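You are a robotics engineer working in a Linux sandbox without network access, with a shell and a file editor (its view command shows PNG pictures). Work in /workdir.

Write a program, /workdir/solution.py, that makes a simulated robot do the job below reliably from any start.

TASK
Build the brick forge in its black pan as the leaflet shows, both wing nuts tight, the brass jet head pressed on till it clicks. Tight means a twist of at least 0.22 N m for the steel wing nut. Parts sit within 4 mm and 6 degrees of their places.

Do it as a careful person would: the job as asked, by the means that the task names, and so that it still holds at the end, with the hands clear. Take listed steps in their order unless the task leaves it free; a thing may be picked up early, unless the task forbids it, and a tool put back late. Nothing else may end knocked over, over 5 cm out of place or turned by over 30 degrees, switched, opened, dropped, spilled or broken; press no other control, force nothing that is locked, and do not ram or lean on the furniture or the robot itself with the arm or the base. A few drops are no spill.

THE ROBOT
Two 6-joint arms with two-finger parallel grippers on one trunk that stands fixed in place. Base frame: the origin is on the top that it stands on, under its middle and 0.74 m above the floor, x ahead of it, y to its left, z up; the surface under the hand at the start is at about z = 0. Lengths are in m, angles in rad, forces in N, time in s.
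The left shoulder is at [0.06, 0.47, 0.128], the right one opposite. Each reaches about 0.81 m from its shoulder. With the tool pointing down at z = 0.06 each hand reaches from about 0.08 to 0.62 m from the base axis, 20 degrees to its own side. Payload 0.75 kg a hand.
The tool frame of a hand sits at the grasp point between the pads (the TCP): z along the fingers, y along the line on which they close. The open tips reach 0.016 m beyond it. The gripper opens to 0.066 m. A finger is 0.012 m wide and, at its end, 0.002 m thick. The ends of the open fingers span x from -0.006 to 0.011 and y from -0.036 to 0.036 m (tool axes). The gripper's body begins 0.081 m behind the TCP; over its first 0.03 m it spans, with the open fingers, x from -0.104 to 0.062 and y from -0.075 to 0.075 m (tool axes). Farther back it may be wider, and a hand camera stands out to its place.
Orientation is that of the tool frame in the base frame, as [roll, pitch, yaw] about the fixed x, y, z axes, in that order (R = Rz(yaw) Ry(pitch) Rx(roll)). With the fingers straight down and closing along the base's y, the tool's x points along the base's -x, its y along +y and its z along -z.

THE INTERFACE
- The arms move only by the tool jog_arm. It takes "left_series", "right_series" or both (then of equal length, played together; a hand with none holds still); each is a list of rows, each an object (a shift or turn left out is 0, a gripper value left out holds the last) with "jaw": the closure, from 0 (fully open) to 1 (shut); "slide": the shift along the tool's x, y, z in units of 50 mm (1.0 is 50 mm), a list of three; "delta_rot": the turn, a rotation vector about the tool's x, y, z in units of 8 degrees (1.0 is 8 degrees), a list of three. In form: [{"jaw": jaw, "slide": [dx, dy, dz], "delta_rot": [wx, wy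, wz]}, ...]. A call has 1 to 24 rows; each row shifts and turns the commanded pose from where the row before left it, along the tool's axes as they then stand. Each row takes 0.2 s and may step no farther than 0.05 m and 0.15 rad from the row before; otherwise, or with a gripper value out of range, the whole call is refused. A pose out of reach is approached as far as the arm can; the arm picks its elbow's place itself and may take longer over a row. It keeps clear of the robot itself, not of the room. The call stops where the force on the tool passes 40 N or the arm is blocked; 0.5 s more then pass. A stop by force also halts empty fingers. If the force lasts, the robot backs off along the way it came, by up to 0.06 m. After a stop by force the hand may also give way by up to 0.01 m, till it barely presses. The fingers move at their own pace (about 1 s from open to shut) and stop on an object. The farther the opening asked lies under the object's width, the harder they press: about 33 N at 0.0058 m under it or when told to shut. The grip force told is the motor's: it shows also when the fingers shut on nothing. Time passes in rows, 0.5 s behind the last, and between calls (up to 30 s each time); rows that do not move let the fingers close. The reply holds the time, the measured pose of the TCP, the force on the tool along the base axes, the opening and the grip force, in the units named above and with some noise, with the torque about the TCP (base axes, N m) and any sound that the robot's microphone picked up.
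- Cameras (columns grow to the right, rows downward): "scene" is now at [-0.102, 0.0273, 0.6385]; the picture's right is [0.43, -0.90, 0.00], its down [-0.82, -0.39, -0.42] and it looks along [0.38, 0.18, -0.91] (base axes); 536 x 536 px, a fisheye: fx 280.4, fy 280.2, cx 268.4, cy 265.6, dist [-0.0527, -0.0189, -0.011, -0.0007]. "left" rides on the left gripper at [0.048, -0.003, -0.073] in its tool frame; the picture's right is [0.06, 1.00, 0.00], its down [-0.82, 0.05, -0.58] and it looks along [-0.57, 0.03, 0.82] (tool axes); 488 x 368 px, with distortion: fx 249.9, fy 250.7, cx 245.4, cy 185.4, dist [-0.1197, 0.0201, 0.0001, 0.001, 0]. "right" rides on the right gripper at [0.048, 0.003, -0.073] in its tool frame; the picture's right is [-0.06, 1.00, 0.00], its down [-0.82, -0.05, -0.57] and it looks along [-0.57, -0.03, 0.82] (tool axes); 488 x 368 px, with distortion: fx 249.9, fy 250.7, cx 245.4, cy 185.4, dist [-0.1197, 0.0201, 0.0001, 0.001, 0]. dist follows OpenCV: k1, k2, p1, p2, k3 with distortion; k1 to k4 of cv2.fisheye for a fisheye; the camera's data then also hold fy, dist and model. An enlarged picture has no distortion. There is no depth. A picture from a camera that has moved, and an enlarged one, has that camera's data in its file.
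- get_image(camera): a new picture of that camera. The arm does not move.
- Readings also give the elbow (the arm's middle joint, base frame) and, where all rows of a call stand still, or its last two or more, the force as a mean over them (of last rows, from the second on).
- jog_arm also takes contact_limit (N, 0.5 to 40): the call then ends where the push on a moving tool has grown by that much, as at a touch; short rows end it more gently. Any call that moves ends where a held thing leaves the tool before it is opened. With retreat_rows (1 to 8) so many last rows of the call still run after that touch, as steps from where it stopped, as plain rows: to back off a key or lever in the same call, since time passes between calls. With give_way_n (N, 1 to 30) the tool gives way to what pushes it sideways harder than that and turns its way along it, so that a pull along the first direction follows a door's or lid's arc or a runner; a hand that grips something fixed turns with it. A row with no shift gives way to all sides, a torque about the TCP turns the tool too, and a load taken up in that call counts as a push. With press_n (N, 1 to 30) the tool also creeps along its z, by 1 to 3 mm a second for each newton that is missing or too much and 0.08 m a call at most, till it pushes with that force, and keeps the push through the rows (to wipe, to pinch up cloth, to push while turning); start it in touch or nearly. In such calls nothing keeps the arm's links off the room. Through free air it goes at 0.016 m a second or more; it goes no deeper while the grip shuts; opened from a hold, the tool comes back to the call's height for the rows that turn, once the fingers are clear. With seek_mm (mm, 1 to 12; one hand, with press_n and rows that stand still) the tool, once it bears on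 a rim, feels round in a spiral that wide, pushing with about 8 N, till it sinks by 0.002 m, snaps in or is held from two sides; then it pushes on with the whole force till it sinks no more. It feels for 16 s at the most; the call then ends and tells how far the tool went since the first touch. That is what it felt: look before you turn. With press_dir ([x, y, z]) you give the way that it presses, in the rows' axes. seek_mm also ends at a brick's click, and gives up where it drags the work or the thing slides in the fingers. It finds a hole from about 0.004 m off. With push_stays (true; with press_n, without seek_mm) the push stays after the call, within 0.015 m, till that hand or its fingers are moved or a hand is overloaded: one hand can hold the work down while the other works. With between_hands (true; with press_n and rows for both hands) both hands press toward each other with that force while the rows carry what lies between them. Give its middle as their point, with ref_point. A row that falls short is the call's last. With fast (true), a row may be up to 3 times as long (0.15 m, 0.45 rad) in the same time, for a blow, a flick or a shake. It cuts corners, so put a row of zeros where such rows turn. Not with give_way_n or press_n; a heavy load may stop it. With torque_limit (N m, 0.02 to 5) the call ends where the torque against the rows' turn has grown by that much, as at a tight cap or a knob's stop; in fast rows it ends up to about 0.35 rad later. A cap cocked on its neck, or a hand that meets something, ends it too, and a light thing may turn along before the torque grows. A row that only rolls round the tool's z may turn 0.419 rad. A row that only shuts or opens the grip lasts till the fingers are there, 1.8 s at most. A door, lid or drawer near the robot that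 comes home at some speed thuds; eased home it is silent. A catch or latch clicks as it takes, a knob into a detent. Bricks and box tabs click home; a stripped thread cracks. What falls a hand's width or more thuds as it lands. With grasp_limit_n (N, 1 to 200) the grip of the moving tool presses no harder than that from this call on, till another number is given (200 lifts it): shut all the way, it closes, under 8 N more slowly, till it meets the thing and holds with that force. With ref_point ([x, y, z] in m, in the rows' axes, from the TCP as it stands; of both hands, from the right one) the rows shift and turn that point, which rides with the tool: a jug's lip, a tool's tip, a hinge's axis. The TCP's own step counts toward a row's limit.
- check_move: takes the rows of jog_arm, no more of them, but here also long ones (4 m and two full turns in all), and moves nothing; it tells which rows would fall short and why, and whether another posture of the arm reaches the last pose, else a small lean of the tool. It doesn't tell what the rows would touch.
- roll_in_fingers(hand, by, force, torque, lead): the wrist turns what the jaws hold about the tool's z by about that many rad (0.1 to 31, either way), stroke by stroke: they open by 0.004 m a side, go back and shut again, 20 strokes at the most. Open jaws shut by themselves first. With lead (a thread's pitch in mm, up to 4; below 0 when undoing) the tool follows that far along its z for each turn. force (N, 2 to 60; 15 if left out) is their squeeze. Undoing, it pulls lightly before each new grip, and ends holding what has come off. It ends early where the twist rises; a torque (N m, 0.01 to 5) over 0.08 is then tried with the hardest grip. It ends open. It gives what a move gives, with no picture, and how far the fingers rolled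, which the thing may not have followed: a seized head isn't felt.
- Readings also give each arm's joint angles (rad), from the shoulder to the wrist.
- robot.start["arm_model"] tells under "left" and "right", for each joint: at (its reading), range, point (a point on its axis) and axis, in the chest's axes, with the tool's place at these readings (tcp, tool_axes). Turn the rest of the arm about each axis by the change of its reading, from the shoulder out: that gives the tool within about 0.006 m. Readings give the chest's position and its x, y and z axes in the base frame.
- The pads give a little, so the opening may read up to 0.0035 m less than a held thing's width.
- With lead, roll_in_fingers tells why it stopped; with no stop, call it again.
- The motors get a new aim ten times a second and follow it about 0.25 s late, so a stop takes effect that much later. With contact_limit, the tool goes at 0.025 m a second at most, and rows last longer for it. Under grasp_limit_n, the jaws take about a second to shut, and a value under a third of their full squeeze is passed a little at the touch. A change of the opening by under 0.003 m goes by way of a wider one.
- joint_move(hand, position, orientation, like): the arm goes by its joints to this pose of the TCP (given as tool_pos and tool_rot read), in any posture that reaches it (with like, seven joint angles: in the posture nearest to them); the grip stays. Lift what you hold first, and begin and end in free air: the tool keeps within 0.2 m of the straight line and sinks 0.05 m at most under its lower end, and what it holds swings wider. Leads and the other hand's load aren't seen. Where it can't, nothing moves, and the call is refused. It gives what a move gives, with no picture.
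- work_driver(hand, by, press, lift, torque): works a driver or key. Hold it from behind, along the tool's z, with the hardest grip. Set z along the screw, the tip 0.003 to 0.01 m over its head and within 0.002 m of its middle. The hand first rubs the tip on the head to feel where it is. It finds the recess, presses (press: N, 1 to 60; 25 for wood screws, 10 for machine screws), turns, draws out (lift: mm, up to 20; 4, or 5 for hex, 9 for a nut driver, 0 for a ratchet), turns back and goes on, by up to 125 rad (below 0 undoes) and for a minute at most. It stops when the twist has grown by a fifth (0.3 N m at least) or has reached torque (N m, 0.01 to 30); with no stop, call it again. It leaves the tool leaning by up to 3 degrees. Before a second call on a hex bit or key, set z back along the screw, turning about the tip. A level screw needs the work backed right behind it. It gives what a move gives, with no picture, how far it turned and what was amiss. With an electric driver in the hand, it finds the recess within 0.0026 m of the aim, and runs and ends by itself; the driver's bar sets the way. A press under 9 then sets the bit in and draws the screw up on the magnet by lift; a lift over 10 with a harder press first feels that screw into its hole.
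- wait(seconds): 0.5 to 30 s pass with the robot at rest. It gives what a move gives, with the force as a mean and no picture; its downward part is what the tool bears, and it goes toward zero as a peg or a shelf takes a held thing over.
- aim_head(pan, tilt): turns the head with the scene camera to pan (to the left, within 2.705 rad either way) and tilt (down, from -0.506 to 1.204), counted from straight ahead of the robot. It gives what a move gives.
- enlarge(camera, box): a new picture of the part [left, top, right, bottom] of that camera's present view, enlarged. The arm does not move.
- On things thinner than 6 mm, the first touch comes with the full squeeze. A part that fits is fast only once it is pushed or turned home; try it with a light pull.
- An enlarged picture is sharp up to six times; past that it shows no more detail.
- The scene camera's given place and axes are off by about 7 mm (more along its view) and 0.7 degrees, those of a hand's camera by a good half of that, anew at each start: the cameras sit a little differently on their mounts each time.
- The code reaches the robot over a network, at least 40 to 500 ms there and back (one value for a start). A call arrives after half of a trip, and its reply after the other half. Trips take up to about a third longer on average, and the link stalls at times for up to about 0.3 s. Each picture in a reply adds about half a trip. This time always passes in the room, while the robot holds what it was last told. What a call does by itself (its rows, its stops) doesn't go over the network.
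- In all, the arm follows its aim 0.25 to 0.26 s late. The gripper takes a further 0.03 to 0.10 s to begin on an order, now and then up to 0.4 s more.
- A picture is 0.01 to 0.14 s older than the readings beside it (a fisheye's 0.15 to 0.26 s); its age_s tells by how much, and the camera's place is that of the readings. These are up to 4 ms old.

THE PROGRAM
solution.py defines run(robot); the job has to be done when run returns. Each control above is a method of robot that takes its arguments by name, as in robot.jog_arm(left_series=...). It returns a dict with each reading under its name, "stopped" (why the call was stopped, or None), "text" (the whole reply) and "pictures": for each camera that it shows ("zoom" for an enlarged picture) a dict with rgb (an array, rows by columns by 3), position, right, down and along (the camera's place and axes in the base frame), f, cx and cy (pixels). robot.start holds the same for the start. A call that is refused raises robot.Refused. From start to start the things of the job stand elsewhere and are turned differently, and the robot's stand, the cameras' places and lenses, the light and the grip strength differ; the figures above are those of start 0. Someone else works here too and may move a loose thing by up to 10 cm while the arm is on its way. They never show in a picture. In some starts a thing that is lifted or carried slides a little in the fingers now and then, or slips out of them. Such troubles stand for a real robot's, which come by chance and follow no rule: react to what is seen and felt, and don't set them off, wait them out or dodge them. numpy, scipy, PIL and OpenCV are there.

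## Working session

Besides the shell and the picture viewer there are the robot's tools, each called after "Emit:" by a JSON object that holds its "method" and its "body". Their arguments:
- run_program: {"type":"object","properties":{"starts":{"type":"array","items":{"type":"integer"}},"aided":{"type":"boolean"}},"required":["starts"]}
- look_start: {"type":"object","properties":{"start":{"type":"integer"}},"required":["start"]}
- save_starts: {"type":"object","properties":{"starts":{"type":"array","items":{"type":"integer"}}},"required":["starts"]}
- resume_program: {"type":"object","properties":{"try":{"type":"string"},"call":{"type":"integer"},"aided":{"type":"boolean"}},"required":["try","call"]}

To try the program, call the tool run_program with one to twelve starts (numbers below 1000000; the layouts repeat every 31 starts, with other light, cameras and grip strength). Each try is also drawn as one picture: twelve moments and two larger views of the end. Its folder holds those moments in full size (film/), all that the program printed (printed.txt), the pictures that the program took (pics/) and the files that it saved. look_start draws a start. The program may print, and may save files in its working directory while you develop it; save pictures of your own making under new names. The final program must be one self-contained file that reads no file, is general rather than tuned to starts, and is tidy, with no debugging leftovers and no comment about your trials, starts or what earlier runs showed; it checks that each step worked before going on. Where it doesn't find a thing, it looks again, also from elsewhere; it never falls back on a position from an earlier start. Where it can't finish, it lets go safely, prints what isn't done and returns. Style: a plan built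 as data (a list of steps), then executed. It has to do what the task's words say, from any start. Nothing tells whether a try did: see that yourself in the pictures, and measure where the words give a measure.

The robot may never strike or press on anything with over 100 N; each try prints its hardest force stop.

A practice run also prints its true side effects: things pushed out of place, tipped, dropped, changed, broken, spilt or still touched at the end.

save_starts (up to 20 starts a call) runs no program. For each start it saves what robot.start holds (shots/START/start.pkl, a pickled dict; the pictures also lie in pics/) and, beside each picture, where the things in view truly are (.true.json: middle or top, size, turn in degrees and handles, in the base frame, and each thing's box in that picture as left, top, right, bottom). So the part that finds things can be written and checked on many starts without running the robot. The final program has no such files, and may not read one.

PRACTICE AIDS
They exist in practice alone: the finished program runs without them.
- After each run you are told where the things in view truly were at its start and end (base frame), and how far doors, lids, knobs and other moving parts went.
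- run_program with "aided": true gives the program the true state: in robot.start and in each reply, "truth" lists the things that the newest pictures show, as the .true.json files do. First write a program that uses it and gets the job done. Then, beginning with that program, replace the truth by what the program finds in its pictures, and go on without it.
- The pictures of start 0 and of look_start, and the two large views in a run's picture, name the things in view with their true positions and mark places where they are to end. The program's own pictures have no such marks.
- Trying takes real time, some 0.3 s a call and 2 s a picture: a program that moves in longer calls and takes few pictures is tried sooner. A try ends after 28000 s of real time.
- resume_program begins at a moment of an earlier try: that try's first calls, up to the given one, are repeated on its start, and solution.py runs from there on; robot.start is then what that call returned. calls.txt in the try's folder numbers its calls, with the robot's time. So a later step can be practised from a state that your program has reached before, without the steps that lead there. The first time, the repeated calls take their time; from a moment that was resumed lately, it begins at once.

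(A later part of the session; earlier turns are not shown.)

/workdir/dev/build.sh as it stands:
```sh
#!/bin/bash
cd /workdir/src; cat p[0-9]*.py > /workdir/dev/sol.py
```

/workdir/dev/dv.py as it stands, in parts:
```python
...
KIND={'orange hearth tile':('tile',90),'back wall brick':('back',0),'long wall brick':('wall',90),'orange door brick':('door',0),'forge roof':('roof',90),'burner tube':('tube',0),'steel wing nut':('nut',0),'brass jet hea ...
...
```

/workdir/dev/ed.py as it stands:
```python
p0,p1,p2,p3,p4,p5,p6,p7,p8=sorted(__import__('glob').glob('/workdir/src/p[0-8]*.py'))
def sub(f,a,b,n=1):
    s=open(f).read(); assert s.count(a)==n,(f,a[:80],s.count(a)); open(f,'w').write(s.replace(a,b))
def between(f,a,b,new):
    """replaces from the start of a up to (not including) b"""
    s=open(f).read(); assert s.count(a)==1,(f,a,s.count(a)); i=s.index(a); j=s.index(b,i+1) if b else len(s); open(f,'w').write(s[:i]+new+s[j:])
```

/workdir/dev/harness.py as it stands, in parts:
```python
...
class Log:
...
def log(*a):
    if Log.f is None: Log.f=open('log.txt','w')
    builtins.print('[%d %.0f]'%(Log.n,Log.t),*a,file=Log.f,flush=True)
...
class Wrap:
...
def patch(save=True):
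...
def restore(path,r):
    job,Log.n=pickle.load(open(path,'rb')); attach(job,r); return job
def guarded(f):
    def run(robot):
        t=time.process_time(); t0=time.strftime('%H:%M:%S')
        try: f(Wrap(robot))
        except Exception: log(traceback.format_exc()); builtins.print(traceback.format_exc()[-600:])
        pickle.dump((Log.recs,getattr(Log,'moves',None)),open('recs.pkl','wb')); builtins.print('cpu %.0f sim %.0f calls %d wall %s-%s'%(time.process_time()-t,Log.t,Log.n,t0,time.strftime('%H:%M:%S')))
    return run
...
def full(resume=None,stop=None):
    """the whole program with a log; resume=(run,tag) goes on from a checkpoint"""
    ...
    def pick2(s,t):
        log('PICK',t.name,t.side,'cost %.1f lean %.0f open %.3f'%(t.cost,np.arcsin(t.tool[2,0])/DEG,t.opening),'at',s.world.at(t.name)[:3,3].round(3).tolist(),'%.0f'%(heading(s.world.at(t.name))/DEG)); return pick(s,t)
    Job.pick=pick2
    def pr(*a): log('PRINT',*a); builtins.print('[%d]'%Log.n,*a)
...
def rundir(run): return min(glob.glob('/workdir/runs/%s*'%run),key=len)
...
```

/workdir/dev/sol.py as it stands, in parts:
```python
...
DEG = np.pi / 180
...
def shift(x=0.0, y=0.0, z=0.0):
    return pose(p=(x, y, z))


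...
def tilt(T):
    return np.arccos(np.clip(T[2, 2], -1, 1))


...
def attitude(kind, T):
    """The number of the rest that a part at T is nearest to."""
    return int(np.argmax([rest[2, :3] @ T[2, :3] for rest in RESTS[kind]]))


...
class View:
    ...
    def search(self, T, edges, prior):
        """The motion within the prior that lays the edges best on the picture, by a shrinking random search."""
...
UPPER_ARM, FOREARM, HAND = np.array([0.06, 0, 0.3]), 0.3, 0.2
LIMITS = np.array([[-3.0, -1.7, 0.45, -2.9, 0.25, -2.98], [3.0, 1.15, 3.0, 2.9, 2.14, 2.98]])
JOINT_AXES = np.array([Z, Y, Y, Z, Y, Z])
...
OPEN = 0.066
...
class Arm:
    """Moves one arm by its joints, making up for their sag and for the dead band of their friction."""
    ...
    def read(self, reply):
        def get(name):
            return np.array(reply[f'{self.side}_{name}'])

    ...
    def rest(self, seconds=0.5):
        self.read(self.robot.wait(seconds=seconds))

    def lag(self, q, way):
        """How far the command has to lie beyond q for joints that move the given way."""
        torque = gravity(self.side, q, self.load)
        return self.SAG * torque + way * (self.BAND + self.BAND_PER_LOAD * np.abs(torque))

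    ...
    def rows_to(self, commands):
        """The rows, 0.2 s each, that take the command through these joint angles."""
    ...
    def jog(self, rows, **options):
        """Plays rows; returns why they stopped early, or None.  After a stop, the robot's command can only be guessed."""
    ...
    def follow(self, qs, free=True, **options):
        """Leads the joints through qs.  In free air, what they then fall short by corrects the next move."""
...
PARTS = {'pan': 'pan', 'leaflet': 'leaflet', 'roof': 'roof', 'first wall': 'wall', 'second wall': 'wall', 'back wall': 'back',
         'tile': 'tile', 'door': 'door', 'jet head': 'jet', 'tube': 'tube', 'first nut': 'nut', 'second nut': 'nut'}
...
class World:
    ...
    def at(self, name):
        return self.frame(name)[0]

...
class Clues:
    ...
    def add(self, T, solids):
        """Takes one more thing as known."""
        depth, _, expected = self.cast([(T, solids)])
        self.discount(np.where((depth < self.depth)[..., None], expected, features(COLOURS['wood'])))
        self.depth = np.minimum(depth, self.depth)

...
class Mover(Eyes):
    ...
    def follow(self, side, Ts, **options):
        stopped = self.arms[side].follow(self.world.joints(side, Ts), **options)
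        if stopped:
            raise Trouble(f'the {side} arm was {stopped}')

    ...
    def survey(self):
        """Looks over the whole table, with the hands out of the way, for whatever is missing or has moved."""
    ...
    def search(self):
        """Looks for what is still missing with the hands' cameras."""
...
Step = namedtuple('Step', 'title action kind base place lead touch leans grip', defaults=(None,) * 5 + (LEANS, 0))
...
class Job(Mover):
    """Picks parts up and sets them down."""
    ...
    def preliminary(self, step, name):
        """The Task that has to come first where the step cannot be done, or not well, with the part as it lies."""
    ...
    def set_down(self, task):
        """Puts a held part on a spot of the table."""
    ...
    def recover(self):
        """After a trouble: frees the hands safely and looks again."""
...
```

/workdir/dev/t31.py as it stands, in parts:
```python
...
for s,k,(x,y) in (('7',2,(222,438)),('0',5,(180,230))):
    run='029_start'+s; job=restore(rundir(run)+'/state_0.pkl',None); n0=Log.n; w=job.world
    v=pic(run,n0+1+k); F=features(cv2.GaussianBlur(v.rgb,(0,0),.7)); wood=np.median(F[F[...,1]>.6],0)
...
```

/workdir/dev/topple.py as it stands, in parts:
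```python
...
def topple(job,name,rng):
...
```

```bash
cd /workdir/dev; export OMP_NUM_THREADS=1 OPENBLAS_NUM_THREADS=1; python - <<'EOF'
from ed import *
sub(p3,"LIMITS = np.array([[-3.0, -1.7, 0.45, -2.9, 0.25, -2.98], [3.0, 1.15, 3.0, 2.9, 2.14, 2.98]])","LIMITS = np.array([[-3.0, -1.7, 0.45, -1.8, 0.25, -2.98], [3.0, 1.15, 3.0, 1.8, 2.14, 2.98]])")
EOF
bash build.sh
(timeout 550 python t32.py 1 tube door > /tmp/o1 2>&1 & timeout 550 python t32.py 2 jet nut > /tmp/o2 2>&1; wait); cat /tmp/o1 /tmp/o2
```

```text
tube 1 [0.28 0.27] 9s L34(1.8) [tube]>[0.23 0.18] a0 L34(0.6)
tube 1 [0.19 0.19] 9s L34(1.8) [tube]>[0.23 0.18] a0 L34(0.6)
tube 1 [0.26 0.15] 10s L34(1.8) [tube]>[0.23 0.18] a0 L34(0.6)
tube 1 [ 0.34 -0.29] 11s R34(1.8) [tube]>[0.23 0.18] a0 L34(0.6)
tube 1 [ 0.2  -0.11] 10s R34(1.8) [tube]>[0.23 0.18] a0 L34(0.6)
tube 1 [0.54 0.17] 13s L0(3.6) [tube]>[0.26 0.21] a1 L34(1.8) [tube]>[0.23 0.18] a0 L34(0.6)
tube 1 [ 0.17 -0.23] 10s R34(2.4) [tube]>[0.23 0.18] a0 L34(0.6)
tube 1 [ 0.36 -0.23] 15s R0(2.2) [tube]>[ 0.21 -0.16] a1 L34(1.8) [tube]>[0.23 0.18] a0 L34(0.6)
tube 1 [0.19 0.01] 16s R0(2.2) [tube]>[ 0.21 -0.16] a1 L34(1.8) [tube]>[0.23 0.18] a0 L34(0.6)
tube 1 [ 0.31 -0.12] 10s R34(1.8) [tube]>[0.23 0.18] a0 L34(0.6)
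door 2 [0.29 0.19] 7s L48(3.7) [door]>[0.19 0.07] a1 L48(2.7) [door]>[0.17 0.09] a0 L0(1.0)
door 2 [ 0.41 -0.19] 10s R0(2.6) [door]>[ 0.15 -0.07] a2 R48(3.7) [door]>[ 0.19 -0.11] a1 L48(2.7) [door]>[0.17 0.09] a0 L0(1.0)
door 1 [0.43 0.27] 6s L-34(3.1) [door]>[0.17 0.09] a0 L0(1.0)
door 1 [0.4  0.21] 4s L48(2.7) [door]>[0.17 0.09] a0 L0(1.0)
door 1 [0.34 0.22] 5s L-34(2.7) [door]>[0.17 0.09] a0 L0(1.0)
door 1 [0.16 0.  ] 7s L0(2.6) [door]>[0.15 0.07] a1 L48(2.7) [door]>[0.17 0.09] a0 L0(1.0)
door 2 [ 0.37 -0.35] 7s R48(3.7) [door]>[ 0.2  -0.09] a1 L48(2.7) [door]>[0.17 0.09] a0 L0(1.0)
door 1 [0.45 0.25] 7s L0(2.6) [door]>[0.15 0.07] a1 L48(2.7) [door]>[0.17 0.09] a0 L0(1.0)
door 1 [0.21 0.16] 4s L48(2.7) [door]>[0.17 0.09] a0 L0(1.0)
door 2 [ 0.46 -0.29] 7s R48(3.7) [door]>[ 0.19 -0.11] a1 L48(2.7) [door]>[0.17 0.09] a0 L0(1.0)
jet 1 [ 0.21 -0.12] 12s R48(2.3) [jet head]>[ 0.17 -0.09] a0 R27(0.7)
jet 1 [0.37 0.35] 10s L48(2.3) [jet head]>[0.23 0.18] a0 L27(0.7)
jet 1 [ 0.28 -0.24] 13s R48(2.4) [jet head]>[ 0.17 -0.09] a0 R27(0.7)
jet 1 [0.31 0.3 ] 15s L0(2.6) [jet head]>[0.19 0.02] a1 R48(2.3) [jet head]>[ 0.17 -0.09] a0 R27(0.7)
jet 1 [0.27 0.29] 10s L48(2.5) [jet head]>[0.23 0.18] a0 L27(0.7)
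jet 1 [ 0.36 -0.29] 14s R0(2.6) [jet head]>[ 0.2  -0.09] a1 R48(2.3) [jet head]>[ 0.17 -0.09] a0 R27(0.7)
jet 1 [0.21 0.29] 15s L0(2.6) [jet head]>[0.19 0.02] a1 R48(2.3) [jet head]>[ 0.17 -0.09] a0 R27(0.7)
jet 1 [0.31 0.29] 11s L48(2.3) [jet head]>[0.23 0.18] a0 L27(0.7)
jet 1 [ 0.17 -0.3 ] 18s R0(2.6) [jet head]>[0.19 0.02] a1 R48(2.3) [jet head]>[ 0.17 -0.09] a0 R27(0.7)
jet 1 [0.28 0.3 ] 17s L0(2.6) [jet head]>[0.19 0.02] a1 R48(2.3) [jet head]>[ 0.17 -0.09] a0 R27(0.7)
nut 1 [ 0.27 -0.22] 10s R10(2.8) [first nut]>[ 0.18 -0.12] a1 R48(1.7) [first nut]>[ 0.14 -0.03] a0 L0(0.1)
nut 1 [ 0.34 -0.27] 7s R48(2.0) [first nut]>[ 0.14 -0.03] a0 L0(0.1)
nut 1 [ 0.45 -0.29] 6s R48(1.7) [first nut]>[ 0.14 -0.03] a0 L0(0.1)
nut 2 [ 0.33 -0.33] 6s R48(2.6) [first nut]>[ 0.17 -0.03] a0 L0(0.1)
nut 1 [ 0.42 -0.35] 6s R48(1.7) [first nut]>[ 0.14 -0.03] a0 L0(0.1)
nut 2 [0.11 0.22] 7s L48(1.8) [first nut]>[0.23 0.18] a0 L0(0.1)
nut 1 [ 0.15 -0.09] 10s L0(2.6) [first nut]>[0.22 0.17] a1 L48(1.7) [first nut]>[0.23 0.18] a0 L0(0.1)
nut 2 [ 0.12 -0.26] 7s L48(1.7) [first nut]>[0.23 0.18] a0 L0(0.1)
nut 1 [0.45 0.32] 6s L48(2.1) [first nut]>[0.23 0.18] a0 L0(0.1)
nut 1 [0.2  0.06] 8s L10(3.7) [first nut]>[0.22 0.17] a1 L48(1.7) [first nut]>[0.23 0.18] a0 L0(0.1)
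```

```bash
cd /workdir/dev; cat > right.py <<'EOF'
"""practice only: rights the parts that topple.py laid down"""
from harness import *
def tester(run,names):
    def go(robot):
        patch(); pr=lambda *a:(log('PRINT',*a),builtins.print('[%d]'%Log.n,*a))
        job=restore(rundir(run)+'/state_0.pkl',robot); job.begun=True; job.widths={}; job.tried=[]; w=job.world
        for a in job.arms.values(): a.read(robot.start)
        pick=Job.pick
        def pick2(s,t):
            pr('PICK',t.name,t.side,'cost %.1f lean %.0f'%(t.cost,-np.arcsin((w.at(t.name)@t.tool)[2,0])/DEG),'att',attitude(PARTS[t.name],w.at(t.name)),w.at(t.name)[:3,3].round(3).tolist()); return pick(s,t)
        Job.pick=pick2
        job.survey()
        for name in names:
            step=Step('',None,PARTS[name],'pan',shift(z=.06),shift(z=.02),0)
            for k in range(7):
                try:
                    if name in w.poses and tilt(w.at(name))<.15: pr('UPRIGHT',name); break
                    if name not in w.poses: job.search()
                    t=job.preliminary(step,name) if name in w.poses else None
                    if not t: pr('no way',name); break
                    job.set_down(job.pick(t))
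                except Trouble as e: pr('trouble',e); job.recover()
    return guarded(go)
EOF
cat > ../solution.py <<'EOF'
import sys; sys.path.insert(0,'/workdir/dev')
from right import *
run=tester('029_start7',['first nut','jet head','tube','back wall'])
EOF
grep -n CHECKPOINT ../runs/029_start{7,16}/log.txt
```

```text
../runs/029_start7/log.txt:138:[188 292] CHECKPOINT 0
../runs/029_start16/log.txt:166:[204 328] CHECKPOINT 0
```

Emit:
{"method": "resume_program", "body": {"try": "029_start7", "call": 188, "aided": true}}

```text
start 7: the program ran to its end; ended at 488 s after 115 calls; force stops 0; side effects: none; picture: runs/031_start7/film.png
truly, at the start (base frame, m): orange hearth tile middle [0.192, 0.243, 0.013], turned 135.0 degrees; back wall brick middle [0.333, 0.292, 0.043], turned 103.0 degrees; long wall brick middle [0.137, 0.073, 0.043], turned 41.0 degrees; long wall brick middle [0.476, 0.208, 0.043], turned -129.0 degrees; orange door brick middle [0.195, -0.056, 0.028], turned 53.0 degrees; forge roof middle [0.366, -0.247, 0.031], turned -80.0 degrees; burner tube middle [0.338, -0.461, 0.058], turned -88.0 degrees; steel wing nut middle [0.564, 0.359, 0.013], turned 146.0 degrees; steel wing nut middle [0.472, 0.357, 0.013], turned 138.0 degrees; brass jet head middle [0.134, -0.218, 0.027], turned -129.0 degrees; leaflet middle [0.617, -0.215, 0.133], turned -88.0 degrees
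truly, at the end (base frame, m): orange hearth tile middle [0.192, 0.243, 0.013], turned 135.0 degrees; back wall brick middle [0.239, 0.178, 0.043], turned -136.0 degrees; long wall brick middle [0.137, 0.073, 0.043], turned 41.0 degrees; long wall brick middle [0.476, 0.208, 0.043], turned -129.0 degrees; orange door brick middle [0.195, -0.056, 0.028], turned 53.0 degrees; forge roof middle [0.366, -0.247, 0.031], turned -80.0 degrees; burner tube middle [0.115, -0.119, 0.058], turned -45.0 degrees; steel wing nut middle [0.569, 0.354, 0.013], turned 100.0 degrees; steel wing nut middle [0.472, 0.357, 0.013], turned 138.0 degrees; brass jet head middle [0.207, -0.148, 0.027], turned 44.0 degrees
[195] UPRIGHT first nut
[198] PICK jet head right cost 1.8 lean 48 att 1 [0.201, -0.183, 0.015]
[229] UPRIGHT jet head
[237] PICK tube right cost 1.5 lean 34 att 1 [0.313, -0.385, 0.014]
[271] UPRIGHT tube
[271] PICK back wall left cost 0.6 lean 1 att 0 [0.325, 0.243, 0.004]
[303] UPRIGHT back wall
cpu 121 sim 488 calls 303 wall 03:38:57-03:45:58
```

```bash
cd /workdir/dev; cat > drops.py <<'EOF'
"""practice only: lets parts fall on their way, to develop the recovery on"""
from harness import *
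class D: rows=None; side=None; rng=None; had=set(); job=None; name=None
def dropping(chance,stop=None):
    run=full(stop=stop)
    pick=Job.pick; follow=Arm.follow; carry=sol.carry_out
    def pick3(s,t):
        if D.rng is None: D.rng=np.random.default_rng(int(abs(s.robot.start['right_tool_pos'][0]*7919+s.robot.start['left_tool_pos'][1]*104729)*1e3)+chance.get('seed',0))
        D.rows=None; r=pick(s,t); key=len(s.done)
        if t.touch and key not in D.had:
            D.had.add(key)
            if D.rng.random()<chance.get(PARTS[t.name],0): D.rows,D.side,D.job,D.name=int(D.rng.integers(0,55)),t.side,s,t.name
        return r
    def follow3(a,qs,free=True,**k):
        if D.rows is None or a.side!=D.side or D.name not in D.job.world.holder or not free: return follow(a,qs,free,**k)
        if D.rows>=len(qs): D.rows-=len(qs); return follow(a,qs,free,**k)
        n,D.rows=D.rows,None; w=D.job.world
        rows=a.rows_to(qs[:n+3]+a.lag(qs[:n+3],0)+a.bias)
        for r in rows[n:]: r['jaw']=float(max(1-(D.job.widths[D.name]+.005)/OPEN,0))
        a.jog(rows); at=w.at(D.name)[:3,3].round(3).tolist(); a.jog([dict(jaw=1.)]); a.rest(1.5)
        a.command,a.way,a.bias,a.synced=a.q+a.lag(a.q,0),np.zeros(6),np.zeros(6),False
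        tr=[(t['centre'],t['tilt']) for t in D.job.robot.get_image(camera='scene').get('truth',[]) if t['name'] in KIND and KIND[t['name']][0]==PARTS[D.name]]
        sol.print('DROP',D.name,'from',at,'to',tr)
        return 'dropped'
    def carry3(job,step):
        try: carry(job,step)
        except Trouble as e:
            if step.kind in (None,'tile','back','wall','roof'): raise
            sol.print('FAILED',e); job.done.append(None)
            try: job.recover()
            except Trouble: pass
    def carry4(job,step):
        if step.kind=='jet' and 'tube' not in job.placed or step.kind=='nut' and step.lead is None and not any(t and np.allclose(t.place[:2,3],step.place[:2,3]) for t in job.done):
            job.done.append(None)
        else: carry3(job,step)
    Job.pick=pick3; Arm.follow=follow3; sol.carry_out=carry4
    return run
EOF
cat > ../solution.py <<'EOF'
import sys; sys.path.insert(0,'/workdir/dev')
from drops import *
run=dropping(dict(tile=.3,back=.3,wall=.3,roof=.35,nut=.7,tube=.9,jet=.9,door=.9))
EOF
export OMP_NUM_THREADS=1 OPENBLAS_NUM_THREADS=1; (timeout 500 python t14.py 0 2 4 6 8 9 > /tmp/o1 2>&1 & timeout 500 python t14.py 11 13 14 16 17 18 19 > /tmp/o2 2>&1; wait); cat /tmp/o1 /tmp/o2
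```

```text
0 19s  | tile L20(1.3) | back L34(0.6) | wall L41(0.9 g3.1/10.5) | wall L20(0.6) | roof R34(0.7) | nut L0(0.1) | nut L0(0.4)[second nut]>[ 0.17 -0.  ]>R0(0.1) | tube R34(0.6) | jet R27(1.2) | door L0(1.0)
2 20s  | tile L0(2.7) out[-20.  20.][tile]>[0.17 0.09]>R20(1.3) | back L34(0.6) | wall L41(0.9 g5.6/10.4) | wall L20(0.6) | roof R27(0.7 g7.1/10.6) | nut L0(0.1) | nut L10(0.5)[second nut]>[ 0.2  -0.09]>R0(0.1) | tube R34(0.6) | jet R27(0.7) | door R0(1.0)
4 12s  | tile R20(1.3) | back L34(0.6) | wall L41(0.9 g8.1/10.4) | wall L20(0.6) | roof R34(0.7) out[-6. -6.] | nut L0(0.1) | nut L0(0.5)[second nut]>[ 0.17 -0.09]>R0(0.1) | tube R34(0.6) | jet R27(0.7) | door R0(1.0)
6 8s  | tile L20(1.3) | back L34(0.6) | wall L41(0.9 g7.1/10.4) | wall L10(0.6) | roof R34(0.7) | nut L0(0.1) | nut R0(0.1) | tube R34(0.6) | jet R27(0.7) | door R0(1.0)
8 13s  | tile L20(1.3) | back L41(1.6n g10.5/9.9) | wall L41(0.9 g6.0/10.4) | wall L41(1.1 g10.6/8.5) | roof R34(0.7) | nut L0(0.1) | nut L-27(1.3)[first nut]>[ 0.17 -0.09]>R0(0.1) | tube R34(0.6) | jet R27(0.7) | door R0(1.0)
9 15s  | tile L20(1.3) | back L34(0.6) | wall L41(0.9 g3.6/10.4) | wall L20(0.6) | roof R34(0.7) out[  0. -72.] | nut L0(0.1) | nut L-15(2.5)[second nut]>[ 0.14 -0.12]>R0(0.1) | tube R34(0.6) | jet L27(0.7) | door R0(1.0)
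11 23s  | tile R20(1.3) | back L41(1.5 g10.7/9.9) | wall L41(0.9 g4.8/10.4) | wall L20(0.6) | roof R34(0.7) | nut L0(0.1) | nut R0(0.1) | tube R34(0.6) | jet R-34(2.4) | door R0(1.0)
13 22s  | tile L0(1.0) | back L20(0.3) | wall L20(0.6) | wall L20(0.6) | roof R48(2.3 g6.3/10.8) | nut L0(0.1) | nut L0(1.4)[second nut]>[0.17 0.09]>R0(1.1) | tube L20(0.3) | jet L20(0.5) | door R0(1.0)
14 41s  | tile R0(1.0) | back L41(1.5 g5.6/10.7) | wall L0(0.9)[first wall]>[ 0.17 -0.06]>R20(0.6) | wall L20(0.6) | roof R20(0.3) | nut L0(0.8) | nut L10(0.6)[second nut]>[ 0.2  -0.09]>R0(0.1) | tube R20(0.3) | jet R41(2.2) out[ -6. -10.] | door R0(1.0)
16 27s  | tile L20(1.3) | back L34(0.6) | wall R20(0.6) | wall L20(0.6) | roof R34(0.7) | nut L0(0.1) | nut L20(0.7)[second nut]>[ 0.2  -0.09]>R0(0.1) | tube R34(0.6) | jet R0(1.0)[jet head]>[ 0.17 -0.09]>R27(0.7) | door R0(1.0)
17 18s  | tile L0(1.2 g10.4/9.8) | back L41(0.9 g10.5/9.3) | wall L20(0.6) | wall L20(0.6) | roof R48(2.4 g7.9/10.8) | nut L0(0.1) | nut L0(1.4)[second nut]>[0.17 0.09]>R0(1.1) | tube R41(0.7) | jet L20(0.5) | door R0(1.0)
18 7s  | tile L20(1.3) | back L34(0.7) | wall L34(0.9 g7.0/10.5) | wall L20(0.6) | roof R34(0.7) | nut L0(0.1) | nut R0(0.1) | tube R34(0.6) | jet R27(0.7) | door R0(1.0)
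19 22s  | tile L20(1.9) | back L27(0.8 g2.3/10.4) | wall L41(0.9 g2.4/10.4) | wall L20(0.6) | roof R34(0.7) | nut L0(0.1) | nut L0(0.7)[second nut]>[0.17 0.09]>R0(0.4) | tube R34(0.6) | jet R27(0.7) | door R0(1.0)
```

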